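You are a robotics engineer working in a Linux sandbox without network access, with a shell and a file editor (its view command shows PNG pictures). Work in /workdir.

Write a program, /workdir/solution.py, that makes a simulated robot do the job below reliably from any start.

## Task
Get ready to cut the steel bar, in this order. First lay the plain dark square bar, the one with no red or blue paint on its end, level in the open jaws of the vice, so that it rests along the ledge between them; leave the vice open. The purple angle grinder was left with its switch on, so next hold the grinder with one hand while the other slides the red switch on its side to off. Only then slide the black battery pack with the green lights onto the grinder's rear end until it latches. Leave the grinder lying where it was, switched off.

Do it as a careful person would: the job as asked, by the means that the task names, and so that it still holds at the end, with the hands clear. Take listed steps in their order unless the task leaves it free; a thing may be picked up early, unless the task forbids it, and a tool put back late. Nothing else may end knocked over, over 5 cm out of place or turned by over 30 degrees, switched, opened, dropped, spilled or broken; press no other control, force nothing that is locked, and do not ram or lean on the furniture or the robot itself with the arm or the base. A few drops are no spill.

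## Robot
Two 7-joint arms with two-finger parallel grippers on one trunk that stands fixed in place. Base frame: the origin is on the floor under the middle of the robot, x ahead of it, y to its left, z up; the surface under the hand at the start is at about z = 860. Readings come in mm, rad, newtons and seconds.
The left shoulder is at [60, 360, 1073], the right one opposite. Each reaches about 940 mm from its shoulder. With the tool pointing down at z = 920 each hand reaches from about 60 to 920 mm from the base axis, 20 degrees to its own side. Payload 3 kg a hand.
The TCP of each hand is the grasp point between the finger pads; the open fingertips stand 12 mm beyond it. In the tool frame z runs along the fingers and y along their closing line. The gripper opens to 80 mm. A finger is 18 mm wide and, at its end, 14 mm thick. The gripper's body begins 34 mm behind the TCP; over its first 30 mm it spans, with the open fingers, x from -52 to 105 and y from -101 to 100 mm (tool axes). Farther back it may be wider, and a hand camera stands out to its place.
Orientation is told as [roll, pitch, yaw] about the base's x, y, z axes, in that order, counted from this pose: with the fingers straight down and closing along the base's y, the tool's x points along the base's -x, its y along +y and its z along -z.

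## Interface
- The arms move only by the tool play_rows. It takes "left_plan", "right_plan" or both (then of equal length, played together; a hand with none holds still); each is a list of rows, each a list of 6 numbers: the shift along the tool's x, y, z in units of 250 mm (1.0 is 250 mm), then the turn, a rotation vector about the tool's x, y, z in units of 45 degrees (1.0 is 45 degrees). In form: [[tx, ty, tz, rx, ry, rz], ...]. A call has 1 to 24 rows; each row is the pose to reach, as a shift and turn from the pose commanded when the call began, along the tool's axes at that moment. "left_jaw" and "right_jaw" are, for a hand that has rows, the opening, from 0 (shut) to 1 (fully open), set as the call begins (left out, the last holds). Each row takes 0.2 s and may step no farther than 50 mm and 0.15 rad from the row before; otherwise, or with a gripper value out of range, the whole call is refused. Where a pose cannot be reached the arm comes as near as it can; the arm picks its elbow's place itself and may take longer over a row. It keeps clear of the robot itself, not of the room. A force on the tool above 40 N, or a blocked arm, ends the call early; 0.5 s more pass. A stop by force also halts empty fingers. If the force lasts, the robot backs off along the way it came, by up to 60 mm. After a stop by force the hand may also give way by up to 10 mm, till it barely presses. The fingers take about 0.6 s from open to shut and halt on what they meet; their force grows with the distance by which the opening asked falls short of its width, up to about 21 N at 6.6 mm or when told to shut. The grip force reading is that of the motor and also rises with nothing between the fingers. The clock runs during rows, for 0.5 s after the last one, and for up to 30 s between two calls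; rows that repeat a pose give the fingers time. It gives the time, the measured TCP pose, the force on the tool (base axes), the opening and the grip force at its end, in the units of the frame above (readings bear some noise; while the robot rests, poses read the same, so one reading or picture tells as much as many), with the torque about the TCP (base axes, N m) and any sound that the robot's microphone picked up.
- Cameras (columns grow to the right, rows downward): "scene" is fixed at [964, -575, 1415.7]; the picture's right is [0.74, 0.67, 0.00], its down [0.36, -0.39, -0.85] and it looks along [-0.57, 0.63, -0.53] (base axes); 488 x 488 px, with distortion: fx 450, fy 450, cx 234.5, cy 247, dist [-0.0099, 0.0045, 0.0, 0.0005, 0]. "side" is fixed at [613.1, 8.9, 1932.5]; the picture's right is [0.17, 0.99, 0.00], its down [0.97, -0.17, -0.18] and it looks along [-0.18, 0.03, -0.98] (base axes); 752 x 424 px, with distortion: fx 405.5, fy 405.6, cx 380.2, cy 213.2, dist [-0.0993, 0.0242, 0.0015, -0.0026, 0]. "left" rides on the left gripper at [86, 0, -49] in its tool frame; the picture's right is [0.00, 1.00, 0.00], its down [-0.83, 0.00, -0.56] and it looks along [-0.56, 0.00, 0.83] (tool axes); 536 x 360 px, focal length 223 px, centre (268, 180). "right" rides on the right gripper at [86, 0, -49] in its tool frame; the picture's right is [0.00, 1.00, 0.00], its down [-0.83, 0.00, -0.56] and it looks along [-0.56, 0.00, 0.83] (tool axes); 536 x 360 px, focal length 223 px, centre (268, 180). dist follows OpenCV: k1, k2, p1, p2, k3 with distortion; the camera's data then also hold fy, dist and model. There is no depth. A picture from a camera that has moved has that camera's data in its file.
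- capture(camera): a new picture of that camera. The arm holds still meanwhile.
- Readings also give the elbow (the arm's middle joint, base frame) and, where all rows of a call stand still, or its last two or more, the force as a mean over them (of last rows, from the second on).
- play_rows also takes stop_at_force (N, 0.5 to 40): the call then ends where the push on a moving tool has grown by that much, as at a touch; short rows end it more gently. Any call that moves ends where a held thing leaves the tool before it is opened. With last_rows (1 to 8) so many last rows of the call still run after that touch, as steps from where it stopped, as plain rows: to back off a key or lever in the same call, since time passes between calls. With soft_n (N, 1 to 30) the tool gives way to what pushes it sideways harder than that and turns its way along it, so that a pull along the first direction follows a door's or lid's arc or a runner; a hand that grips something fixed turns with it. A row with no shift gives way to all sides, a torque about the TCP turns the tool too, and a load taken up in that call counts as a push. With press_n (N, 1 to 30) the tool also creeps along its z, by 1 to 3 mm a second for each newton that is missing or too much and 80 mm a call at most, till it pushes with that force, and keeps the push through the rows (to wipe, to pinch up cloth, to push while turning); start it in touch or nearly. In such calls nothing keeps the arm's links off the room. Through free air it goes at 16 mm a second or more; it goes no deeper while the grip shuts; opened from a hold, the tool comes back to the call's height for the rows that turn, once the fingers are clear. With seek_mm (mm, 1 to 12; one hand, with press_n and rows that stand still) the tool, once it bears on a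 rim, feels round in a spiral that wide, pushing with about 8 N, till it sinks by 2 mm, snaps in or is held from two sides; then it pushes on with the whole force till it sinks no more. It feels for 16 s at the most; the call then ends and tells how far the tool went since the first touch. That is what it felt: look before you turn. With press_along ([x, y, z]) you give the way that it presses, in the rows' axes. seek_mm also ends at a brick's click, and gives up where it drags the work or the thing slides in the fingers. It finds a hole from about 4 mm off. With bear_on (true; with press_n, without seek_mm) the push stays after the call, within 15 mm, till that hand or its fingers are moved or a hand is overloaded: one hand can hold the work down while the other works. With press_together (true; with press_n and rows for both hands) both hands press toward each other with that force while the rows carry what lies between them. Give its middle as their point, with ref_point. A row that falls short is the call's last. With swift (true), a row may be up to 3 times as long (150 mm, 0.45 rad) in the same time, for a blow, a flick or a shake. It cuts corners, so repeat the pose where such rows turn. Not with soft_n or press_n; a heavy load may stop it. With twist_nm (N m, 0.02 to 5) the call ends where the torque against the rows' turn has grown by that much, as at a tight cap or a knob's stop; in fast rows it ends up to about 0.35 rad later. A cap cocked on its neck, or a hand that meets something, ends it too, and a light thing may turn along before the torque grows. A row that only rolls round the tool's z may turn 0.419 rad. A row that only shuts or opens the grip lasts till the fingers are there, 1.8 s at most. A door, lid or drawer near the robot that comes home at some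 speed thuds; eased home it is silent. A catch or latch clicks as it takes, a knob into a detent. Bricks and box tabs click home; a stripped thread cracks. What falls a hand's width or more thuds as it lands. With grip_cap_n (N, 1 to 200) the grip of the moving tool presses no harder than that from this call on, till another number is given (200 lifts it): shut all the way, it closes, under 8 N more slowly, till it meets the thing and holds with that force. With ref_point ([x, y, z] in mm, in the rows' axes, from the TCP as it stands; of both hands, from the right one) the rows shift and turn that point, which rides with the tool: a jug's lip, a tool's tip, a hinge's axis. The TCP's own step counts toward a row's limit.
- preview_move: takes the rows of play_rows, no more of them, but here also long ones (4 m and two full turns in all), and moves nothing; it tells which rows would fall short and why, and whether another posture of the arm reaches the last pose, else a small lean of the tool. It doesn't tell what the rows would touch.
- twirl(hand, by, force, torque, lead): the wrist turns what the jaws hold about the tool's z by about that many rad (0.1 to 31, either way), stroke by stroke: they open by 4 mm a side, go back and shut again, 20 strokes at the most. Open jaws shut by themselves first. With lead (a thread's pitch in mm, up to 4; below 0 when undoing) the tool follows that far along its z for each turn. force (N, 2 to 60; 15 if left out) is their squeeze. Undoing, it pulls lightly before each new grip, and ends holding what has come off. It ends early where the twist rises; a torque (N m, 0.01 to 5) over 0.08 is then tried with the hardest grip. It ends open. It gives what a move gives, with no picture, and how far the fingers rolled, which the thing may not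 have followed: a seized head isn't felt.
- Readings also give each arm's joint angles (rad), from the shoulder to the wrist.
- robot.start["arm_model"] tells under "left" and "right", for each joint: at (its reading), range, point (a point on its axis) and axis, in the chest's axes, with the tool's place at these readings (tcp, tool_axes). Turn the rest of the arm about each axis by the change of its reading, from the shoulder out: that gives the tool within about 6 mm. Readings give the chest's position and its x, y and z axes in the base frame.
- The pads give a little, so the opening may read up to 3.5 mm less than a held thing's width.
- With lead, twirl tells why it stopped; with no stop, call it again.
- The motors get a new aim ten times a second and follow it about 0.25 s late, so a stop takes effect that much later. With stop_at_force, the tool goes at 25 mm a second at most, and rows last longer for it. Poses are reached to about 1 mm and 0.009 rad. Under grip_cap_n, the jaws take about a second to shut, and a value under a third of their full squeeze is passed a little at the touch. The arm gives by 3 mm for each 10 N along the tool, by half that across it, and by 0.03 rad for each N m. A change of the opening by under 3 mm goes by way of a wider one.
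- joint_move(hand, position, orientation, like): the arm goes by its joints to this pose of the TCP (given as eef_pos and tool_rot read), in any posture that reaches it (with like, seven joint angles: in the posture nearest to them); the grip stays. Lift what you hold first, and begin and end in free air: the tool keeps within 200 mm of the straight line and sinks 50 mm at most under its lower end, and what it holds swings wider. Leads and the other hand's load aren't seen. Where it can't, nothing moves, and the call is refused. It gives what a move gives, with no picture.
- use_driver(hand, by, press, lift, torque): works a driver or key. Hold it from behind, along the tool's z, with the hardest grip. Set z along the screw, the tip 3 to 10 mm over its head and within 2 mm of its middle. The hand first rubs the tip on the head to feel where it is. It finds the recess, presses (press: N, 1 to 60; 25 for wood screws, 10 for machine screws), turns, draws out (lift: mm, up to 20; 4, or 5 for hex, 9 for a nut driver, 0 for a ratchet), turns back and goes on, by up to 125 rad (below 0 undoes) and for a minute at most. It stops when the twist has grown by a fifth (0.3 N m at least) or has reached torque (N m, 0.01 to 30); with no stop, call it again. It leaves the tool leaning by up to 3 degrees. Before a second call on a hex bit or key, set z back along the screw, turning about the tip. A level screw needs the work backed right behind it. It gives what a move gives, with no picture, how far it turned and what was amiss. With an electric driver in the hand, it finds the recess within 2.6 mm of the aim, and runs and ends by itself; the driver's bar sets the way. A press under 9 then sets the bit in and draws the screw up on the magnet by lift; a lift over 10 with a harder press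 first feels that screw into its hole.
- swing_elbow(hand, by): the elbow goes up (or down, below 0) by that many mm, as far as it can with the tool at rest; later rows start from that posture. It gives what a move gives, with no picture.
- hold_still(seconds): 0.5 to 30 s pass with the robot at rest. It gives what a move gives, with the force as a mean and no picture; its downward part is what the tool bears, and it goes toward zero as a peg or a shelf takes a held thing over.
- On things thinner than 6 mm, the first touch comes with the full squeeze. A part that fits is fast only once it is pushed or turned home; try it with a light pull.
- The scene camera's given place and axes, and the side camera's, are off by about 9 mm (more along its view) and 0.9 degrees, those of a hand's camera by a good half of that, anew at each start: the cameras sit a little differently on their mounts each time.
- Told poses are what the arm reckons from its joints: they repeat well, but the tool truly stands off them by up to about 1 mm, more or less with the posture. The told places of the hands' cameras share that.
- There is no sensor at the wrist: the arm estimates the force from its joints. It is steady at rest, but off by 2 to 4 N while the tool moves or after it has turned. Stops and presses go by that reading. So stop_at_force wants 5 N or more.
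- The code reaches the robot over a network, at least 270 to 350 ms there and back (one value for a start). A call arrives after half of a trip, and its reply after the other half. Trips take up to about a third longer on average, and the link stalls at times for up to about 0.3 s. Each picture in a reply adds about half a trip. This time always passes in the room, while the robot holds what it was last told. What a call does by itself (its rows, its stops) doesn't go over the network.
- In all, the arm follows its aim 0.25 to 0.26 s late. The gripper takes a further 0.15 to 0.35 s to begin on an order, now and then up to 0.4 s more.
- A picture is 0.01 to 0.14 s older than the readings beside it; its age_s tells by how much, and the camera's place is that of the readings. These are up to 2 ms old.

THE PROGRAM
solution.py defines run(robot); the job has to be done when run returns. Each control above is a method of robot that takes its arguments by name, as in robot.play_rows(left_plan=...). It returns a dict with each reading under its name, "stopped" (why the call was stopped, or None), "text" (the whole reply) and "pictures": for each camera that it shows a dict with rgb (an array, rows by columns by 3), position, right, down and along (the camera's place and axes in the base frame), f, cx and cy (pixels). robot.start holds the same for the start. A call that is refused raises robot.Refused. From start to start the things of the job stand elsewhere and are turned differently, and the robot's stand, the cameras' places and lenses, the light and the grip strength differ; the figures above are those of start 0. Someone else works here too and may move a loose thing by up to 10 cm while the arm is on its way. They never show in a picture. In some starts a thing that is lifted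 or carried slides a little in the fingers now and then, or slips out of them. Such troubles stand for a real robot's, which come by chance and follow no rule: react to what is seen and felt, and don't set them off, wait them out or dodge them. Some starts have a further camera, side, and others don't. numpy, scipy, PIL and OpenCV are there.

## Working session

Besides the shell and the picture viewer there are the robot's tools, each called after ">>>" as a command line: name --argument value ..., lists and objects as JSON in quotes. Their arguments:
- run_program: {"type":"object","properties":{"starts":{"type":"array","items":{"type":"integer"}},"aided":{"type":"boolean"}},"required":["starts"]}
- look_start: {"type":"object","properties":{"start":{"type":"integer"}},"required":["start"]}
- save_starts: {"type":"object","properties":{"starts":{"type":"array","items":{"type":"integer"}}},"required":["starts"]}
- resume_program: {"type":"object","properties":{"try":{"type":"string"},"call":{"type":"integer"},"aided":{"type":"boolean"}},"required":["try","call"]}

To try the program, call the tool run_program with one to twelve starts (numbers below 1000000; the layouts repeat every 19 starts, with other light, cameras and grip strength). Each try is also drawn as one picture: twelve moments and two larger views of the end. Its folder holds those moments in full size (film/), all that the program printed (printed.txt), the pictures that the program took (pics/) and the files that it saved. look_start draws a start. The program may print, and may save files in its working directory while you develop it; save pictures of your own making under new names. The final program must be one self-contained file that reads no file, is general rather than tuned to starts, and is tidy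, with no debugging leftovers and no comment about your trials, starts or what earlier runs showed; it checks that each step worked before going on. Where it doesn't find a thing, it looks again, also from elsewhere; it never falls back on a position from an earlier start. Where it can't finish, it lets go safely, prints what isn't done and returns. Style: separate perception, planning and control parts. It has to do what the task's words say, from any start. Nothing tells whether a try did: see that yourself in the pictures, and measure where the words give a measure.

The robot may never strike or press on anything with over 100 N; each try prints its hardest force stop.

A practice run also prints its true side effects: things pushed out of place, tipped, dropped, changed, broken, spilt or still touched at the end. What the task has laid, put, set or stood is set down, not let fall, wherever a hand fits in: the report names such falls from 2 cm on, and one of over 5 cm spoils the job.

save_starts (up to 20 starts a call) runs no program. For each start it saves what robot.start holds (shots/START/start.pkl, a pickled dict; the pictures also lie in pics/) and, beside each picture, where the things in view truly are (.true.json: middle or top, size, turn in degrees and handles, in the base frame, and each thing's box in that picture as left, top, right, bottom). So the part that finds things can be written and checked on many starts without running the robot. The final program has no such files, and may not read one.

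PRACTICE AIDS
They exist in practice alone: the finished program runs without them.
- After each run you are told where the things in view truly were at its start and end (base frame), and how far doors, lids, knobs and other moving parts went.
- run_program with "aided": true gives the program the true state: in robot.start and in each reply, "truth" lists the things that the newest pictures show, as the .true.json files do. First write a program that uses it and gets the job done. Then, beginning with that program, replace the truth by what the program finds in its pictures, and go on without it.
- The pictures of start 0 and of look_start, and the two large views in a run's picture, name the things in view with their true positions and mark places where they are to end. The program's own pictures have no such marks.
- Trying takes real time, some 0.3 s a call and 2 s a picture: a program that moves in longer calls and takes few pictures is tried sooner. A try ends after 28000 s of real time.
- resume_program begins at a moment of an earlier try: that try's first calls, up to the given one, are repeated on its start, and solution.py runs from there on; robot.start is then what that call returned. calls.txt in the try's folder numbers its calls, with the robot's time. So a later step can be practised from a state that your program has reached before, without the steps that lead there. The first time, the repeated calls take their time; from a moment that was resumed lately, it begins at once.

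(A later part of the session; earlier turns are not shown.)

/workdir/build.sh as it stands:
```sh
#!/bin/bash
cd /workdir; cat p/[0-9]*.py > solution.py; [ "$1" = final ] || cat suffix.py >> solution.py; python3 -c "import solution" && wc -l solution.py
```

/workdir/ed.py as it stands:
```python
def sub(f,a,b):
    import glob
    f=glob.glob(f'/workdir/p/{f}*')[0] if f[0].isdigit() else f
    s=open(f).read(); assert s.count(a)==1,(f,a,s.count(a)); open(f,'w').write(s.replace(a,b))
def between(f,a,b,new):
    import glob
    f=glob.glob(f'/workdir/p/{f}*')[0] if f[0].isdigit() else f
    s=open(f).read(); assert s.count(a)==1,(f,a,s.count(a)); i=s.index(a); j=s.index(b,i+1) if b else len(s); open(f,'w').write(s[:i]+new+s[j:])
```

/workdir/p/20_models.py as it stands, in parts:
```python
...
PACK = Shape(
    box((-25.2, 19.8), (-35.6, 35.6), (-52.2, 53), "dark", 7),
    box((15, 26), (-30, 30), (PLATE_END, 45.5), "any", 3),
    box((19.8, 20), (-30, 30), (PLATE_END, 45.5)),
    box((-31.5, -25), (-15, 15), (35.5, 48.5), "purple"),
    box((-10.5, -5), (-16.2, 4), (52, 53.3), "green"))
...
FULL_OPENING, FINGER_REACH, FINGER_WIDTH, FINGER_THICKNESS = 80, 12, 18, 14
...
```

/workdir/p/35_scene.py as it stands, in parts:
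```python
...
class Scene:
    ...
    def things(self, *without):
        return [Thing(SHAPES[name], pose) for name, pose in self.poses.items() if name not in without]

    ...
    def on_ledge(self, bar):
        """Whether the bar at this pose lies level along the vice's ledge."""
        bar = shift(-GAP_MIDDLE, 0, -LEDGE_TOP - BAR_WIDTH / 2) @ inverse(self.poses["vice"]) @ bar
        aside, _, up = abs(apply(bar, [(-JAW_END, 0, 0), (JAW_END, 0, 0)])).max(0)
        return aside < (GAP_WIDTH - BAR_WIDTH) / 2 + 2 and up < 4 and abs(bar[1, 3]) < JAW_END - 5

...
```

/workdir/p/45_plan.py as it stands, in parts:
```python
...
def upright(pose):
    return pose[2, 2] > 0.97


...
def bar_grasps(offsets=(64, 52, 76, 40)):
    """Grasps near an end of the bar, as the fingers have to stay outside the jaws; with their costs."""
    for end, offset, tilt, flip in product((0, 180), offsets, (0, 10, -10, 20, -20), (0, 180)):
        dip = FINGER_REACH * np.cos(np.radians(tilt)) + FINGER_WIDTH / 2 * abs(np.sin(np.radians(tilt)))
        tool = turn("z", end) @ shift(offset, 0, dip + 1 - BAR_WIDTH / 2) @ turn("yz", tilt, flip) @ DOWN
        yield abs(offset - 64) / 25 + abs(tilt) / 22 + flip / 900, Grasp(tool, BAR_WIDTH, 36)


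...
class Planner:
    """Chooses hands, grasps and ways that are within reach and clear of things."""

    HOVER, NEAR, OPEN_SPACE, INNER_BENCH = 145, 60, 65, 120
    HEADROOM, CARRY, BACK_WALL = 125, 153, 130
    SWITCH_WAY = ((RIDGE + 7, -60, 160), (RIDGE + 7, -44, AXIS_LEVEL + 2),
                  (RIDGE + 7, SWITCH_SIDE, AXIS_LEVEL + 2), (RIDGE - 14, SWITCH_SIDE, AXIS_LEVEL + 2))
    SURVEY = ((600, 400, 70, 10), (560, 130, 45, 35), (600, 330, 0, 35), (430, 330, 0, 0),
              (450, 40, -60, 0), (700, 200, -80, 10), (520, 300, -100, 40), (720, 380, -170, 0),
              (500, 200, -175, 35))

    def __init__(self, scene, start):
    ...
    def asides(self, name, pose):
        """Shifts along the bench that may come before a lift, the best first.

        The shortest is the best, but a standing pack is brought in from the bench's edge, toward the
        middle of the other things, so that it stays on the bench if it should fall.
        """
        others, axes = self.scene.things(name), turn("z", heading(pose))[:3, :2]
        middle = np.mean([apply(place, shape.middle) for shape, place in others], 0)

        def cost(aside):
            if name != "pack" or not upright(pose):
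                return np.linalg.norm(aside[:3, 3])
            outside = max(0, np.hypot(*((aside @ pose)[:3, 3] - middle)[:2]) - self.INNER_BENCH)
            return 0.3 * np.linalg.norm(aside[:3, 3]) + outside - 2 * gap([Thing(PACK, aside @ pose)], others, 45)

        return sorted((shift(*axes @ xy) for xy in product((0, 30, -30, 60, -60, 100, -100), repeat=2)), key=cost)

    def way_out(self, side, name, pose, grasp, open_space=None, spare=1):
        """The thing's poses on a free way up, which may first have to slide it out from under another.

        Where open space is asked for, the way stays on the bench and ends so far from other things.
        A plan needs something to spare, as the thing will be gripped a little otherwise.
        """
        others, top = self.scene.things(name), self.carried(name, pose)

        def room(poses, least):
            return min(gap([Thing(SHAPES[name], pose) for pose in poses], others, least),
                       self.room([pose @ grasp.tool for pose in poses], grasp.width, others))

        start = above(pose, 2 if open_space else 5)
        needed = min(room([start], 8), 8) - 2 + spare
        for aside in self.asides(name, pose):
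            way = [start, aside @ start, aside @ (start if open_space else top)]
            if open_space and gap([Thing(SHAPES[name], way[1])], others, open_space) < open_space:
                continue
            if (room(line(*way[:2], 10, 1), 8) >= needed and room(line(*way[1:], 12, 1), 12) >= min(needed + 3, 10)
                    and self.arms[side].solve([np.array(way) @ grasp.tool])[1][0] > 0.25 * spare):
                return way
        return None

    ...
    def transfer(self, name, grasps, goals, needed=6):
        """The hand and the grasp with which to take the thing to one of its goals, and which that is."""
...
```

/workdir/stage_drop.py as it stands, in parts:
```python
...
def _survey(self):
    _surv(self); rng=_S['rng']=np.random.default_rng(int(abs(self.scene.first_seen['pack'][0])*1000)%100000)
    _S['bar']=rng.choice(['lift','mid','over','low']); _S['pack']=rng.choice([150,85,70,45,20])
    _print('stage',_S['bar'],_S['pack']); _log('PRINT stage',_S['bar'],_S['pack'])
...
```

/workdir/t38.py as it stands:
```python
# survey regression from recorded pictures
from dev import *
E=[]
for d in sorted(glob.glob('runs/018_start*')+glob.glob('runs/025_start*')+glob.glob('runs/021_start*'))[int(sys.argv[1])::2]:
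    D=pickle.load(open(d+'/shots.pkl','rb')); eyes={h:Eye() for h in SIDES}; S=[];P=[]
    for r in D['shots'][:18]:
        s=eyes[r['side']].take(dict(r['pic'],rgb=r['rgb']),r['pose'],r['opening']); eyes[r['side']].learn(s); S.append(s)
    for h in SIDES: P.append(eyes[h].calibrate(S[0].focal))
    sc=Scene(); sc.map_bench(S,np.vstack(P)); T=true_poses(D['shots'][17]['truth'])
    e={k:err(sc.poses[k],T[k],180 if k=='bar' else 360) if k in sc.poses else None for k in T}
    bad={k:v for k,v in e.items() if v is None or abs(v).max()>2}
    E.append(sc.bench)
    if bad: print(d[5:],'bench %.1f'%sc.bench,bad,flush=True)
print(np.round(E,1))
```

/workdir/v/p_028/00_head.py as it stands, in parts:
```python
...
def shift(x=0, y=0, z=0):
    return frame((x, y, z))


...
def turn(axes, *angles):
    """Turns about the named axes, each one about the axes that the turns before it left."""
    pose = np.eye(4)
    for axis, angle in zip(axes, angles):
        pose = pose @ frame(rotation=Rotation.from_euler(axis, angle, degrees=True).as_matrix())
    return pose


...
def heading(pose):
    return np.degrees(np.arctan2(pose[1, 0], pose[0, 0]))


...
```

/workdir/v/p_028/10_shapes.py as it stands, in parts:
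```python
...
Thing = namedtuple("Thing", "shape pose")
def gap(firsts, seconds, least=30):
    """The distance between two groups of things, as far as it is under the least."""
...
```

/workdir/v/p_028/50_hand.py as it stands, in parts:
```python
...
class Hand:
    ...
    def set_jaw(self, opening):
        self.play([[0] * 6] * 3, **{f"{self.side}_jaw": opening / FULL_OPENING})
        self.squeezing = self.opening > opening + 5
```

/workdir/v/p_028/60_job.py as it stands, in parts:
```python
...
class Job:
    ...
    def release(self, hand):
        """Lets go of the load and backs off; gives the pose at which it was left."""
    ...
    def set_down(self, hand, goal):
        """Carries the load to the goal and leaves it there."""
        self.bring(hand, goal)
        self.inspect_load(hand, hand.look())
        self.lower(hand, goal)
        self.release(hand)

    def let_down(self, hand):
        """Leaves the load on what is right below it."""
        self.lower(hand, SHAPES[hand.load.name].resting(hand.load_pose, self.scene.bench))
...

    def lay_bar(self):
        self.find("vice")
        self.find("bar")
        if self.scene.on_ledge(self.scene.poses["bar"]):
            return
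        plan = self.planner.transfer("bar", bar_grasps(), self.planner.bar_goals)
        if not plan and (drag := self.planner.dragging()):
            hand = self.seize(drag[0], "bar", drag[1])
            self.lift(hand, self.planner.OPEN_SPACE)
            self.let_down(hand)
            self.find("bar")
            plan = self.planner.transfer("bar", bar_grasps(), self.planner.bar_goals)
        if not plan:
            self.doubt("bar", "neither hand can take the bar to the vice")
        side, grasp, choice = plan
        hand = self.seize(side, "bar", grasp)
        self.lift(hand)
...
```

View /workdir/v/m.png

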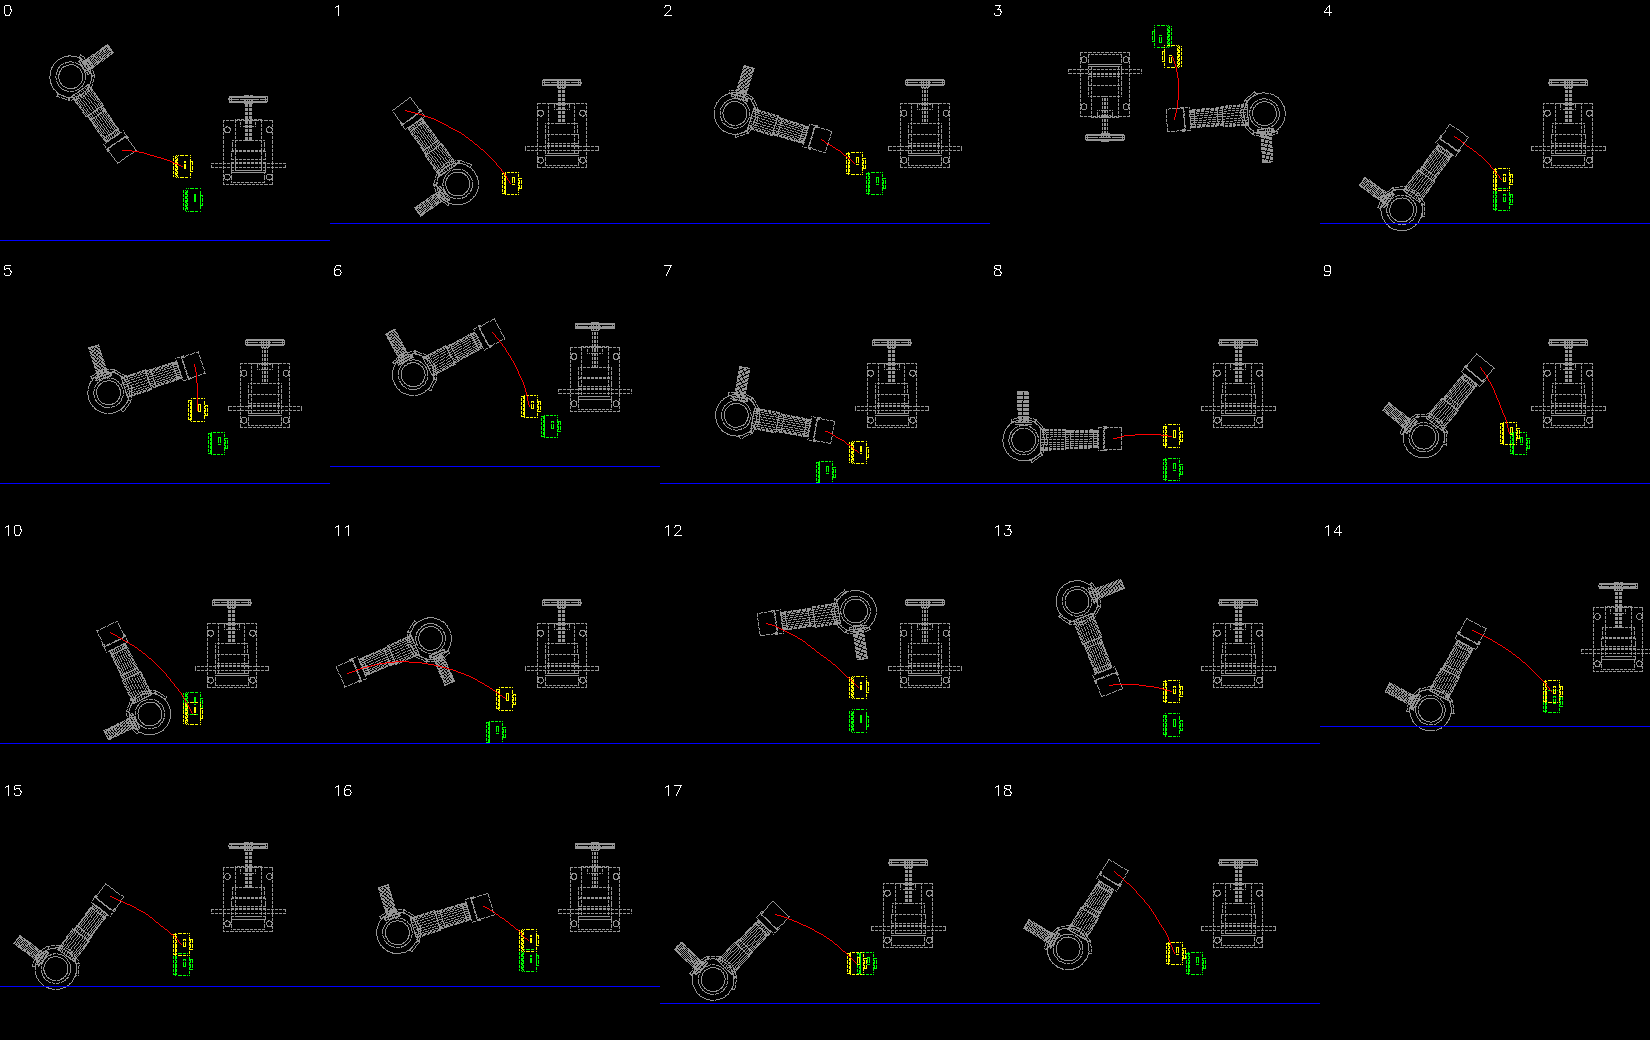

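```bash
cd /workdir; export OMP_NUM_THREADS=1 OPENBLAS_NUM_THREADS=1; cat > /tmp/e.py <<'E'
from ed import *
between('45','''        others, axes = self.scene.things(name), turn("z", heading(pose))[:3, :2]''','''    def way_out(''','''        axes = turn("z", heading(pose))[:3, :2]
        steps = sorted(product((0, 30, -30, 60, -60, 100, -100), repeat=2), key=np.linalg.norm)
        asides = [shift(*axes @ step) for step in steps]
        if name != "pack" or not upright(pose):
            return asides
        others = self.scene.things(name)
        middle = np.mean([place for other, place in self.scene.first_seen.items() if other != name], 0)
        room = gap([Thing(PACK, pose)], others, 45)

        def cost(aside):
            outside = max(0, np.hypot(*((aside @ pose)[:3, 3] - middle)[:2]) - self.INNER_BENCH)
            return outside + 0.3 * np.linalg.norm(aside[:3, 3]) - 2 * gap([Thing(PACK, aside @ pose)], others, room)

        return sorted(asides, key=cost)

''')
sub('45','145, 60, 65, 120','145, 60, 65, 100')
between('60','''        if self.scene.on_ledge(self.scene.poses["bar"]):''','''        if not plan and (drag''','''        plan = self.planner.transfer("bar", bar_grasps(), self.planner.bar_goals)
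        if self.scene.on_ledge(self.scene.poses["bar"]) and not (plan and "bar" in self.dropped):
            return
''')
sub('60','''        self.release(hand)
        hand.set_jaw(FULL_OPENING)
''','''        self.release(hand)
        self.dropped.discard("bar")
        hand.set_jaw(FULL_OPENING)
''')
sub('60','''    def lay_bar(self):
''','''    def lay_bar(self):
        """Lays the bar on the ledge, unless it lies there; one that has fallen onto it is set down anew."""
''')
E
PYTHONPATH=. python3 /tmp/e.py; python3 t42.py; python3 t38.py 0 & python3 t38.py 1; wait
```

```text
0 left [ -0.   0. 180.] [330. -32.] [430.  -2.] edge 120 -> 220 path min 220 gap 56 z 1065.0 1066.0 0.6s
1 left [ -0.   0. 180.] [380.   2.] [440.  32.] edge 120 -> 180 path min 180 gap 40 z 1065.0 1067.0 0.6s
2 left [ -0.   0. 180.] [380. -99.] [480. -39.] edge 120 -> 220 path min 220 gap 43 z 1065.0 1065.0 0.4s
3 left [ -0. -45. 180.] [820.  27.] [720. -33.] edge 120 -> 220 path min 220 gap 76 z 1065.0 1076.0 0.6s
4 left [ -0.   0. 180.] [331.   0.] [431.  -0.] edge 71 -> 171 path min 171 gap 58 z 1065.0 1065.0 0.3s
5 left [ -0.  15. 180.] [ 380. -106.] [480. -46.] edge 120 -> 220 path min 220 gap 51 z 1065.0 1069.0 0.4s
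6 left [ -0.  15. 180.] [ 430. -115.] [530. -55.] edge 120 -> 220 path min 220 gap 54 z 1065.0 1069.0 0.4s
7 left [ -0. -15. 180.] [293.  50.] [353. -50.] edge 33 -> 93 path min 93 gap 38 z 1065.0 1065.0 0.3s
8 left [ -0.   0. 180.] [302.   0.] [402.  30.] edge 42 -> 142 path min 134 gap 88 z 1065.0 1068.0 0.3s
9 left [ -0.  15. 180.] [380. -52.] [440.   8.] edge 120 -> 180 path min 180 gap 60 z 1065.0 1068.0 0.6s
10 left [ -0.   0. 180.] [380. -32.] [380. -32.] edge 120 -> 120 path min 120 gap 19 z 1065.0 1067.0 0.6s
11 left [ -0. -15. 180.] [293.  50.] [393.  20.] edge 33 -> 133 path min 133 gap 50 z 1063.0 1065.0 0.3s
12 left [ -0. -30. 180.] [327. -50.] [427. -50.] edge 67 -> 167 path min 167 gap 47 z 1058.0 1065.0 0.3s
13 left [ -0.   0. 180.] [315.   0.] [415.  -0.] edge 55 -> 155 path min 155 gap 58 z 1065.0 1068.0 0.3s
14 left [ -0.   0. 180.] [ 385. -150.] [ 485. -150.] edge 75 -> 175 path min 175 gap 58 z 1065.0 1065.0 0.3s
15 left [ -0.   0. 180.] [376.   0.] [476.  -0.] edge 66 -> 166 path min 166 gap 58 z 1065.0 1065.0 0.3s
16 left [ -0.   0. 180.] [388. -50.] [488. -50.] edge 78 -> 178 path min 178 gap 58 z 1065.0 1065.0 0.3s
17 left [ -0.   0. 180.] [380. -73.] [410. -13.] edge 120 -> 150 path min 150 gap 52 z 1065.0 1065.0 0.4s
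18 left [ -0.  15. 180.] [380. -69.] [480.  -9.] edge 120 -> 220 path min 220 gap 49 z 1065.0 1066.0 0.5s
[859.5 860.1 860.  860.1 860.5 860.5 859.6 860.4 861.2 859.7 860.1 860.1 861.4 859.4]
[860.2 859.7 860.4 860.2 860.7 860.6 860.7 861.  859.5 860.4 859.8 861.  860.1 860. ]
```

```bash
cd /workdir; ./build.sh; sed -e "s/_S\['bar'\]=rng.choice(\['lift','mid','over','low'\])/_S['bar']=rng.choice(['mid','mid','over'])/" -e "s/_S\['pack'\]=rng.choice(\[150,85,70,45,20\])/_S['pack']=0/" stage_drop.py >> solution.py; python3 -c "import solution"
```

```text
1789 solution.py
```

>>> run_program --starts '[46,47,55,56,57,58]' --aided true

```text
start 46: the program ran to its end; ended at 307 s after 132 calls; force stops 0; side effects: none; picture: runs/029_start46/film.png
truly, at the start (base frame, mm): square steel bar middle [745.0, -145.0, 866.0], turned -52.0 degrees; vice ledge top [482.0, -200.0, 945.0], turned 90.0 degrees; angle grinder middle [434.0, 315.0, 908.0], turned 91.0 degrees; grinder switch middle [426.0, 349.0, 896.0], slid to 12.0 (shut 0.0, open 12.0); cut-off disc middle [391.0, 445.0, 943.0], turned to 0.0 degrees (shut 0.0, open 360.0); vice jaw middle [540.0, -200.0, 925.0], slid to 30.0 (shut 0.0, open 32.0); vice screw handle middle [650.0, -200.0, 916.0], turned to 2700.0 degrees (shut 0.0, open 2880.0); battery release tab middle [302.0, -28.0, 953.0], turned to -0.0 degrees (shut 0.0, open 14.0); battery pack middle [302.0, 0.0, 912.0], turned 90.0 degrees; thin steel bar middle [595.0, -370.0, 864.0], turned -178.0 degrees
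truly, at the end (base frame, mm): square steel bar middle [484.0, -201.0, 951.0], turned -90.0 degrees; vice ledge top [482.0, -200.0, 945.0], turned 90.0 degrees; angle grinder middle [434.0, 315.0, 908.0], turned 91.0 degrees; grinder switch middle [426.0, 337.0, 896.0], slid to 0.0 (shut 0.0, open 12.0); battery release tab middle [394.0, 145.0, 962.0], turned to -0.0 degrees (shut 0.0, open 14.0); battery pack middle [394.0, 173.0, 921.0], turned 91.0 degrees; quench pot middle [370.0, -610.0, 925.0], turned 90.0 degrees; cut-off disc middle [390.0, 444.0, 943.0], turned to -0.1 degrees (shut 0.0, open 360.0); offcut tray middle [360.0, -420.0, 877.0], turned 93.0 degrees; wire brush middle [590.0, -540.0, 880.0], turned 178.0 degrees
truly, parts that move: grinder switch slides from 0 (shut) to 12 (open) mm: 12 at the start, -0 to 12 on the way, 0 at the end; cut-off disc turns from 0 (shut) to 360 (open) degrees: 0 at the start, -0.1 to 0 on the way, -0.1 at the end; vice jaw slides from 0 (shut) to 32 (open) mm: 30 at the start, 30 to 30 on the way, 30 at the end; vice screw handle turns from 0 (shut) to 2880 (open) degrees: 2700 at the start, 2700 to 2700 on the way, 2700 at the end; battery release tab turns from 0 (shut) to 14 (open) degrees: -0 at the start, -0 to -0 on the way, -0 at the end
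stage mid 0
Trying again: the bar slipped out of the fingers.
Done.

start 47: the program ran to its end; ended at 389 s after 154 calls; force stops 0; side effects: none; picture: runs/029_start47/film.png
truly, at the start (base frame, mm): square steel bar middle [684.0, -135.0, 866.0], turned 129.0 degrees; vice ledge top [482.0, -200.0, 945.0], turned 90.0 degrees; angle grinder middle [525.0, 185.0, 908.0], turned 141.0 degrees; grinder switch middle [494.0, 200.0, 896.0], slid to 12.0 (shut 0.0, open 12.0); cut-off disc middle [398.0, 234.0, 943.0], turned to 0.0 degrees (shut 0.0, open 360.0); vice jaw middle [540.0, -200.0, 925.0], slid to 30.0 (shut 0.0, open 32.0); vice screw handle middle [650.0, -200.0, 916.0], turned to 2700.0 degrees (shut 0.0, open 2880.0); battery release tab middle [380.0, -80.0, 953.0], turned to -0.0 degrees (shut 0.0, open 14.0); thin steel bar middle [595.0, -370.0, 864.0], turned -178.0 degrees; battery pack middle [380.0, -52.0, 912.0], turned 90.0 degrees; flat steel bar middle [600.0, -440.0, 863.0], turned 176.0 degrees
truly, at the end (base frame, mm): square steel bar middle [485.0, -202.0, 951.0], turned 90.0 degrees; vice ledge top [482.0, -200.0, 945.0], turned 90.0 degrees; angle grinder middle [526.0, 184.0, 908.0], turned 141.0 degrees; grinder switch middle [504.0, 192.0, 896.0], slid to 0.0 (shut 0.0, open 12.0); battery release tab middle [630.0, 45.0, 962.0], turned to -0.0 degrees (shut 0.0, open 14.0); battery pack middle [609.0, 62.0, 921.0], turned 141.0 degrees; quench pot middle [370.0, -610.0, 925.0], turned 90.0 degrees; cut-off disc middle [398.0, 234.0, 943.0], turned to 0.0 degrees (shut 0.0, open 360.0); vice jaw middle [540.0, -200.0, 925.0], slid to 30.0 (shut 0.0, open 32.0); vice screw handle middle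 [650.0, -200.0, 916.0], turned to 2700.0 degrees (shut 0.0, open 2880.0); offcut tray middle [360.0, -420.0, 877.0], turned 93.0 degrees; wire brush middle [590.0, -540.0, 880.0], turned 178.0 degrees
truly, parts that move: grinder switch slides from 0 (shut) to 12 (open) mm: 12 at the start, -0 to 12 on the way, 0 at the end; cut-off disc turns from 0 (shut) to 360 (open) degrees: 0 at the start, 0 to 0 on the way, 0 at the end; vice jaw slides from 0 (shut) to 32 (open) mm: 30 at the start, 30 to 30 on the way, 30 at the end; vice screw handle turns from 0 (shut) to 2880 (open) degrees: 2700 at the start, 2700 to 2700 on the way, 2700 at the end; battery release tab turns from 0 (shut) to 14 (open) degrees: -0 at the start, -0 to -0 on the way, -0 at the end
stage mid 0
Trying again: the bar slipped out of the fingers.
Done.

start 55: the program ran to its end; ended at 772 s after 255 calls; force stops 0; side effects: none; picture: runs/029_start55/film.png
truly, at the start (base frame, mm): square steel bar middle [690.0, -80.0, 866.0], turned -98.0 degrees; vice ledge top [482.0, -200.0, 945.0], turned 90.0 degrees; angle grinder middle [454.0, 326.0, 908.0], turned 136.0 degrees; grinder switch middle [424.0, 344.0, 896.0], slid to 12.0 (shut 0.0, open 12.0); cut-off disc middle [331.0, 387.0, 943.0], turned to -0.0 degrees (shut 0.0, open 360.0); battery release tab middle [380.0, -101.0, 953.0], turned to -0.0 degrees (shut 0.0, open 14.0); battery pack middle [380.0, -73.0, 912.0], turned 90.0 degrees; vice jaw middle [540.0, -200.0, 925.0], slid to 30.0 (shut 0.0, open 32.0); vice screw handle middle [650.0, -200.0, 916.0], turned to 2700.0 degrees (shut 0.0, open 2880.0); white rag middle [517.0, 785.0, 882.0], its own corners [[538.0, 648.0, 864.0],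 [541.0, 804.0, 863.0], [430.0, 788.0, 881.0], [682.0, 774.0, 863.0]], 28% lying open
truly, at the end (base frame, mm): square steel bar middle [486.0, -199.0, 951.0], turned -90.0 degrees; vice ledge top [482.0, -200.0, 945.0], turned 90.0 degrees; angle grinder middle [454.0, 326.0, 908.0], turned 136.0 degrees; grinder switch middle [433.0, 336.0, 896.0], slid to -0.0 (shut 0.0, open 12.0); vice jaw middle [540.0, -200.0, 925.0], slid to 30.0 (shut 0.0, open 32.0); vice screw handle middle [650.0, -200.0, 916.0], turned to 2700.0 degrees (shut 0.0, open 2880.0); cut-off disc middle [331.0, 387.0, 943.0], turned to -0.0 degrees (shut 0.0, open 360.0); thin steel bar middle [595.0, -370.0, 864.0], turned -178.0 degrees; battery release tab middle [546.0, 178.0, 962.0], turned to -0.0 degrees (shut 0.0, open 14.0); offcut tray middle [360.0, -420.0, 877.0], turned 93.0 degrees; white rag middle [517.0, 785.0, 882.0], its own corners [[538.0, 648.0, 864.0], [541.0, 804.0, 863.0], [430.0, 788.0, 881.0], [682.0, 774.0, 863.0]], 28% lying open
truly, parts that move: grinder switch slides from 0 (shut) to 12 (open) mm: 12 at the start, -0 to 12 on the way, -0 at the end; cut-off disc turns from 0 (shut) to 360 (open) degrees: -0 at the start, -0 to -0 on the way, -0 at the end; battery release tab turns from 0 (shut) to 14 (open) degrees: -0 at the start, -0 to -0 on the way, -0 at the end; vice jaw slides from 0 (shut) to 32 (open) mm: 30 at the start, 30 to 30 on the way, 30 at the end; vice screw handle turns from 0 (shut) to 2880 (open) degrees: 2700 at the start, 2700 to 2700 on the way, 2700 at the end
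stage mid 0
Trying again: the bar slipped out of the fingers.
Trying again: the pack slipped out of the fingers.
Trying again: the pack slipped out of the fingers.
Done.

start 56: the program ran to its end; ended at 416 s after 158 calls; force stops 0; side effects: none; picture: runs/029_start56/film.png
truly, at the start (base frame, mm): square steel bar middle [753.0, -122.0, 866.0], turned 13.0 degrees; vice ledge top [482.0, -200.0, 945.0], turned 90.0 degrees; angle grinder middle [556.0, 280.0, 908.0], turned 149.0 degrees; grinder switch middle [523.0, 291.0, 896.0], slid to 12.0 (shut 0.0, open 12.0); cut-off disc middle [423.0, 312.0, 943.0], turned to -0.0 degrees (shut 0.0, open 360.0); vice jaw middle [540.0, -200.0, 925.0], slid to 30.0 (shut 0.0, open 32.0); vice screw handle middle [650.0, -200.0, 916.0], turned to 2700.0 degrees (shut 0.0, open 2880.0); battery pack middle [380.0, -69.0, 912.0], turned 90.0 degrees; thin steel bar middle [595.0, -370.0, 864.0], turned -178.0 degrees
truly, at the end (base frame, mm): square steel bar middle [485.0, -199.0, 951.0], turned 91.0 degrees; vice ledge top [482.0, -200.0, 945.0], turned 90.0 degrees; angle grinder middle [556.0, 279.0, 908.0], turned 148.0 degrees; grinder switch middle [533.0, 284.0, 896.0], slid to 0.0 (shut 0.0, open 12.0); battery release tab middle [678.0, 155.0, 962.0], turned to -0.0 degrees (shut 0.0, open 14.0); battery pack middle [654.0, 169.0, 921.0], turned 148.0 degrees; quench pot middle [370.0, -610.0, 925.0], turned 90.0 degrees; cut-off disc middle [423.0, 312.0, 943.0], turned to -0.0 degrees (shut 0.0, open 360.0); offcut tray middle [360.0, -420.0, 877.0], turned 93.0 degrees; wire brush middle [590.0, -540.0, 880.0], turned 178.0 degrees
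truly, parts that move: grinder switch slides from 0 (shut) to 12 (open) mm: 12 at the start, -0 to 12 on the way, 0 at the end; cut-off disc turns from 0 (shut) to 360 (open) degrees: -0 at the start, -0 to -0 on the way, -0 at the end; vice jaw slides from 0 (shut) to 32 (open) mm: 30 at the start, 30 to 30 on the way, 30 at the end; vice screw handle turns from 0 (shut) to 2880 (open) degrees: 2700 at the start, 2700 to 2700 on the way, 2700 at the end; battery release tab turns from 0 (shut) to 14 (open) degrees: -0 at the start, -0 to -0 on the way, -0 at the end
stage mid 0
Trying again: the bar slipped out of the fingers.
Done.

start 57: the program ran to its end; ended at 328 s after 133 calls; force stops 0; side effects: square bar was dropped, not set down; square steel bar was let fall 6 cm into its place; picture: runs/029_start57/film.png
truly, at the start (base frame, mm): square steel bar middle [657.0, -182.0, 866.0], turned 93.0 degrees; vice ledge top [432.0, -200.0, 945.0], turned 90.0 degrees; angle grinder middle [618.0, 224.0, 908.0], turned 35.0 degrees; grinder switch middle [641.0, 250.0, 896.0], slid to 12.0 (shut 0.0, open 12.0); vice screw handle middle [600.0, -200.0, 916.0], turned to 2700.0 degrees (shut 0.0, open 2880.0); vice jaw middle [490.0, -200.0, 925.0], slid to 30.0 (shut 0.0, open 32.0); cut-off disc middle [700.0, 333.0, 943.0], turned to 0.0 degrees (shut 0.0, open 360.0); thin steel bar middle [545.0, -370.0, 864.0], turned -178.0 degrees; flat steel bar middle [550.0, -440.0, 863.0], turned 176.0 degrees; battery release tab middle [330.0, -60.0, 953.0], turned to -0.0 degrees (shut 0.0, open 14.0)
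truly, at the end (base frame, mm): square steel bar middle [435.0, -200.0, 951.0], turned 90.0 degrees; vice ledge top [432.0, -200.0, 945.0], turned 90.0 degrees; angle grinder middle [618.0, 224.0, 908.0], turned 35.0 degrees; grinder switch middle [631.0, 243.0, 896.0], slid to 0.0 (shut 0.0, open 12.0); battery release tab middle [456.0, 160.0, 962.0], turned to -0.0 degrees (shut 0.0, open 14.0); battery pack middle [478.0, 177.0, 921.0], turned 36.0 degrees; quench pot middle [320.0, -610.0, 925.0], turned 90.0 degrees; cut-off disc middle [700.0, 333.0, 943.0], turned to 0.0 degrees (shut 0.0, open 360.0); wire brush middle [540.0, -540.0, 880.0], turned 178.0 degrees; offcut tray middle [310.0, -420.0, 877.0], turned 93.0 degrees; marker pen middle [570.0, -640.0, 869.0], turned -173.0 degrees
truly, parts that move: grinder switch slides from 0 (shut) to 12 (open) mm: 12 at the start, -0 to 12 on the way, 0 at the end; vice screw handle turns from 0 (shut) to 2880 (open) degrees: 2700 at the start, 2700 to 2700 on the way, 2700 at the end; vice jaw slides from 0 (shut) to 32 (open) mm: 30 at the start, 30 to 30 on the way, 30 at the end; cut-off disc turns from 0 (shut) to 360 (open) degrees: 0 at the start, 0 to 0 on the way, 0 at the end; battery release tab turns from 0 (shut) to 14 (open) degrees: -0 at the start, -0 to -0 on the way, -0 at the end
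stage over 0
Trying again: the bar slipped out of the fingers.
Done.

start 58: the program ran to its end; ended at 323 s after 132 calls; force stops 0; side effects: none; picture: runs/029_start58/film.png
truly, at the start (base frame, mm): square steel bar middle [707.0, -95.0, 866.0], turned 139.0 degrees; vice ledge top [482.0, -150.0, 945.0], turned 90.0 degrees; angle grinder middle [460.0, 271.0, 908.0], turned -145.0 degrees; grinder switch middle [437.0, 245.0, 896.0], slid to 12.0 (shut 0.0, open 12.0); vice jaw middle [540.0, -150.0, 925.0], slid to 30.0 (shut 0.0, open 32.0); vice screw handle middle [650.0, -150.0, 916.0], turned to 2700.0 degrees (shut 0.0, open 2880.0); cut-off disc middle [378.0, 162.0, 943.0], turned to -0.0 degrees (shut 0.0, open 360.0); battery release tab middle [380.0, -26.0, 953.0], turned to -0.0 degrees (shut 0.0, open 14.0); battery pack middle [380.0, 2.0, 912.0], turned 90.0 degrees; thin steel bar middle [595.0, -320.0, 864.0], turned -178.0 degrees
truly, at the end (base frame, mm): square steel bar middle [485.0, -151.0, 951.0], turned 90.0 degrees; vice ledge top [482.0, -150.0, 945.0], turned 90.0 degrees; angle grinder middle [460.0, 271.0, 908.0], turned -145.0 degrees; grinder switch middle [447.0, 252.0, 896.0], slid to 0.0 (shut 0.0, open 12.0); battery release tab middle [623.0, 333.0, 962.0], turned to -0.0 degrees (shut 0.0, open 14.0); battery pack middle [600.0, 317.0, 921.0], turned -145.0 degrees; quench pot middle [370.0, -560.0, 925.0], turned 90.0 degrees; cut-off disc middle [378.0, 162.0, 943.0], turned to -0.0 degrees (shut 0.0, open 360.0); wire brush middle [590.0, -490.0, 880.0], turned 178.0 degrees
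truly, parts that move: grinder switch slides from 0 (shut) to 12 (open) mm: 12 at the start, -0 to 12 on the way, 0 at the end; vice jaw slides from 0 (shut) to 32 (open) mm: 30 at the start, 30 to 30 on the way, 30 at the end; vice screw handle turns from 0 (shut) to 2880 (open) degrees: 2700 at the start, 2700 to 2700 on the way, 2700 at the end; cut-off disc turns from 0 (shut) to 360 (open) degrees: -0 at the start, -0 to -0 on the way, -0 at the end; battery release tab turns from 0 (shut) to 14 (open) degrees: -0 at the start, -0 to -0 on the way, -0 at the end
stage mid 0
Trying again: the bar slipped out of the fingers.
Done.
```

```bash
cd /workdir; grep -A48 "dropping bar" runs/029_start57/log.txt | grep -v -E "capture|join r" | cut -c1-150; echo; grep -E "PRINT|pick|righting|transfer|in_hand|TRUTH|shows|left the|snap" runs/029_start55/log.txt | sed -n '/transfer pack/,$p' | cut -c1-150
```

```text
 122.7 PRINT dropping bar [ 434.8 -185.9 1020.7    0.3   -0.1   90.1]
 124.8    TRUTH {'name': 'square steel bar', 'centre': [435.0, -182.0, 951.0], 'yaw': 90.0, 'tilt': 0}
 124.8 51 play r [ 434.9 -133.1 1033.1    0.3   17.8   90. ] F [ 0.6 -1.3  0. ] w 39.7 n4 g- jaw 0.50  
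 126.6 52 play r [ 434.3 -118.1 1080.6    0.3   17.7   90.1] F [ 0.  -1.8 -1.6] w 39.7 n5 g-  
 128.8 53 play r [ 434.4 -118.1 1080.5    0.3   17.8   90. ] F [ 0.  -1.5 -1.2] w 0.0 n4 g- jaw 0.00  
 128.8 PRINT Trying again: the bar slipped out of the fingers.
 130.7 54 play r [ 434.4 -118.1 1080.5    0.3   17.8   90. ] F [-0.1 -1.3 -1.1] w 23.9 n3 g- jaw 0.30  
 152.7    pick bar True [0.73, 0.73, 0.73, 0.73] [ 435.3 -181.1  952.9    0.1    0.    90.1] err [ 0.9 -0.3  1.9  0.1] (16.1s)
 152.7    transfer bar right [64.  0.  7.  0. -0.  0.] 0 (0.9s)
 152.7    on_ledge True (0.0s)
 179.5 66 play r [ 435.6 -117.8 1104.5    0.1    0.1   89.9] F [ 2.  -0.1  0.9] w 35.9 n3 g- jaw 0.45  
 179.5    track bar True [0.69, 0.24, 0.2, 0.2] [ 435.1 -181.7  952.9    0.1    0.    90.1] err [ 0.3 -0.1  1.9  0.1] (0.3s)
 184.6 68 play r [ 435.5 -117.6 1020.3    0.1    0.1   90.4] F [-0.5 -1.3  0.8] w 35.9 n9 g9  
 184.6    track bar True [0.9] [ 435.2 -181.9  952.8    0.1    0.    90.3] err [ 0.1 -0.2  1.8  0.3] (0.0s)
 186.4 70 play r [ 434.6 -117.7 1019.8    0.1    0.1   90.4] F [-0.2 -1.4  0.6] w 35.9 n2 g-  
 187.6 71 play r [ 435.4 -117.7 1019.4    0.1   -0.3   90.1] F [-1.1 -0.7  0.5] w 35.9 n2 g-  
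 191.0 72 play r [ 434.7 -118.   959.4    0.1   -0.3   90.1] F [ 0.7 -0.3  0.9] w 35.9 n6 g9  
 192.8 73 play r [ 434.8 -118.   959.6    0.     0.2   90.1] F [ 0.3 -0.9  0.9] w 11.8 n3 g- jaw 0.00  
 195.6    TRUTH {'name': 'square steel bar', 'centre': [435.0, -182.0, 1018.0], 'yaw': 90.0, 'tilt': 0}
 195.6 74 play r [ 434.4 -117.9 1027.4    0.1   -0.    90.1] F [ 0.4  0.8 -4.5] w 11.8 n9 g-  
 195.6    in_hand bar [-0.1 -0.1 -2.  -0.   1.4 -0. ] err [ 0.5  0.3 -1.6  0.4] (0.0s)
 198.4    TRUTH {'name': 'square steel bar', 'centre': [435.0, -200.0, 1022.0], 'yaw': 90.0, 'tilt': 1}
 198.4    in_hand bar [-0.   0.  -0.2 -0.   0.2 -0.1] err [-0.1 -0.4 -1.9 -0.1] (0.0s)
 198.4    track vice True [0.72] [ 431.5 -199.6  861.4    0.1    0.1    0.5] err [-0.5  0.4  1.4  0.5] (0.0s)
 202.1    TRUTH {'name': 'square steel bar', 'centre': [435.0, -199.0, 970.0], 'yaw': 90.0, 'tilt': 2}
 202.1 78 play r [ 434.7 -135.2  977.5    0.1    1.7   90.2] F [-0.4 -0.7 -0.5] w 11.8 n7 g9  
 206.1    TRUTH {'name': 'square steel bar', 'centre': [435.0, -200.0, 953.0], 'yaw': 90.0, 'tilt': 2}
 206.1 79 play r [ 434.3 -136.   959.5   -0.4    2.    90.1] F [ 0.3 -0.8 -3. ] w 11.8 n19 g6 stopped in row 15 (right hand): the force on the tool ch
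 207.9 80 play r [ 434.3 -135.9  959.5   -0.4    2.    90.2] F [ 0.2 -1.1 -0.7] w 35.7 n3 g- jaw 0.45  
 209.8 81 play r [ 434.  -134.3 1019.4   -0.4    2.    90.1] F [ 0.2  0.  -1.5] w 35.7 n5 g-  
 211.8 82 play r [ 434.1 -134.2 1019.2   -0.4    2.    90.1] F [ 0.  -0.1 -1.3] w 79.8 n3 g- jaw 1.00  
 211.8    on_ledge True (0.0s)

 299.4    transfer pack left [ -3.   0.  24.   0.  -0. 180.] 0 (0.3s)
 332.2    TRUTH {'name': 'battery pack', 'centre': [393.0, -98.0, 894.0], 'yaw': 178.0, 'tilt': 89}
 332.2 128 play l [ 409.7  -16.3 1088.8    0.3   -0.1  -89.8] F [ 0.1 -1.2  0.4] w 0.0 n23 g- stopped in row 23 (left hand): the held thing left the t
 332.2 PRINT Trying again: the pack slipped out of the fingers.
 362.7    pick pack True [0.72, 0.72, 0.71, 0.68] [393.6 -97.4 894.1 -82.6 -78.5 176.3] err [-0.6 -0.6 -0.4 -1.7] (27.5s)
 362.7    pick pack True [0.72] [393.7 -97.6 892.8 -82.6 -78.5 176.3] err [-0.7 -0.4 -1.7 -1.7] (0.1s)
 362.7    transfer pack left [ 14.   0.   0. 180. -90.   0.] 2 (1.1s)
 362.7    righting ('left', array([ 14.,   0.,   0., 180., -90.,   0.]), array([380.2, -72.9, 891. , -45. , -90. ,   0. ])) (1.4s)
 423.0    TRUTH {'name': 'battery pack', 'centre': [395.0, -68.0, 1046.0], 'yaw': 178.0, 'tilt': 89}
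 423.0    in_hand pack [ 0.5  0.3  0.  -0.1  2.1 -0.1] err [ -0.4   0.3  -2.2 -11.5] (0.0s)
 429.1    TRUTH {'name': 'battery pack', 'centre': [380.0, -73.0, 1044.0], 'yaw': 133.0, 'tilt': 93}
 429.1    in_hand pack [ 0.2 -0.1 -0.5 -0.  -0.3  0.2] err [  0.1   0.   -1.8 -12.7] (0.0s)
 436.1    TRUTH {'name': 'battery pack', 'centre': [381.0, -73.0, 909.0], 'yaw': 140.0, 'tilt': 92}
 439.9    TRUTH {'name': 'battery pack', 'centre': [380.0, -73.0, 892.0], 'yaw': 138.0, 'tilt': 92}
 441.6    TRUTH {'name': 'battery pack', 'centre': [381.0, -73.0, 889.0], 'yaw': -45.0, 'tilt': 86}
 472.8    pick pack True [0.67, 0.67, 0.67, 0.67] [381.5 -72.1 889.8  26.7 -85.7 -72. ] err [ -0.3   1.    0.3 -27. ] (25.6s)
 472.8    pick pack True [0.66] [381.  -72.5 888.7   0.1 -86.  -45.2] err [-0.4  0.3 -0.8 -0.2] (0.1s)
 472.8    transfer pack right [  3.8   0.   23.6  -0.  -45.  180. ] 3 (0.4s)
 472.8    righting ('right', array([  3.8,   0. ,  23.6,  -0. , -45. , 180. ]), array([381. , -72.5, 911.7,   0. ,  -0. , 135. ])) (0.8s)
 523.4 181 play r [363.4 -55.7 958.8  -0.5  41.2 134.8] F [-0.6 -0.6  0.2] w 0.0 n17 g- stopped in row 10 (right hand): the held thing left the tool; 
 523.4 PRINT Trying again: the pack slipped out of the fingers.
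 550.3    pick pack True [0.68, 0.68, 0.67, 0.66] [380.7 -71.4 890.   47.3 -84.6 -92.4] err [  0.1   2.3   0.5 -47.4] (23.0s)
 550.3    pick pack True [0.66] [379.7 -72.2 888.7  -0.2 -86.  -44.9] err [-0.   1.  -0.8  0.1] (0.1s)
 550.3    transfer pack right [  3.8   0.   23.6  -0.  -45.  180. ] 3 (0.6s)
 550.3    righting ('right', array([  3.8,   0. ,  23.6,  -0. , -45. , 180. ]), array([379.7, -72.2, 911.7,   0. ,  -0. , 135. ])) (1.0s)
 603.8    TRUTH {'name': 'battery pack', 'centre': [379.0, -72.0, 1043.0], 'yaw': -44.0, 'tilt': 86}
 603.8    in_hand pack [ 0.4 -0.1 -0.2 -0.1 -0.7  0. ] err [-0.8 -0.2 -0.8 -1.1] (0.0s)
 610.0    TRUTH {'name': 'battery pack', 'centre': [379.0, -72.0, 1064.0], 'yaw': 135.0, 'tilt': 0}
 610.0    in_hand pack [ 0.1  0.2 -0.3 -0.  -0.2 -0.1] err [-1.1 -0.2 -0.   0.1] (0.0s)
 617.0    TRUTH {'name': 'battery pack', 'centre': [379.0, -72.0, 927.0], 'yaw': 135.0, 'tilt': 1}
 620.4    TRUTH {'name': 'battery pack', 'centre': [380.0, -72.0, 913.0], 'yaw': 135.0, 'tilt': 1}
 646.9    pick pack True [0.85, 0.85, 0.85, 0.85] [380.7 -72.6 912.8   0.3   0.1 135. ] err [-0.2 -0.8  0.3 -0. ] (24.3s)
 646.9    pick pack True [0.84] [380.7 -72.4 912.    0.    0.  135. ] err [-0.1 -0.9 -0.5 -0. ] (0.1s)
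 646.9    transfer pack left [ -3.   0.  24.   0.  -0. 180.] 0 (0.2s)
 701.5    TRUTH {'name': 'battery pack', 'centre': [423.0, -30.0, 1066.0], 'yaw': 135.0, 'tilt': 0}
 701.5    in_hand pack [-0.2  0.2  0.2 -0.  -0.   0.1] err [-0.2 -0.2 -1.  -0.1] (0.0s)
 704.8    TRUTH {'name': 'battery pack', 'centre': [526.0, 200.0, 1065.0], 'yaw': 136.0, 'tilt': 0}
 706.0    TRUTH {'name': 'battery pack', 'centre': [546.0, 176.0, 1066.0], 'yaw': 136.0, 'tilt': 1}
 706.0    in_hand pack [-0.  0.  0.  0.  0.  0.] err [-0.2 -0.5 -0.9  0. ] (0.0s)
 709.4    TRUTH {'name': 'battery pack', 'centre': [527.0, 198.0, 1028.0], 'yaw': 136.0, 'tilt': 0}
 711.4    TRUTH {'name': 'battery pack', 'centre': [527.0, 198.0, 1001.0], 'yaw': 136.0, 'tilt': 0}
 717.3    TRUTH {'name': 'battery pack', 'centre': [527.0, 198.0, 977.0], 'yaw': 136.0, 'tilt': 0}
 719.9    TRUTH {'name': 'battery pack', 'centre': [526.0, 198.0, 933.0], 'yaw': 136.0, 'tilt': 0}
 722.8    TRUTH {'name': 'battery pack', 'centre': [526.0, 197.0, 922.0], 'yaw': 136.0, 'tilt': 0}
 722.8 240 play l [527.8 195.8 944.9   0.1  -0.  -44.1] F [-1.5 -1.2 -5.1] w 71.9 n12 g10 stopped in row 10 (left hand): the force on the tool changed
 726.3    shows_pack_fitted True [ 0.6  0.5 -0.2 -0.  -0.   0.2] (0.9s)
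 753.7    pick bar True [0.81, 0.81, 0.81, 0.81] [ 485.9 -198.9  951.3   -0.1    0.1   90.1] err [-0.1 -0.1  0.3  0.1] (13.2s)
 753.7    transfer bar right [76.  0.  7.  0. -0.  0.] 0 (1.0s)
 772.0 PRINT Done.
```

```bash
cd /workdir; ./build.sh
```

```text
1789 solution.py
```

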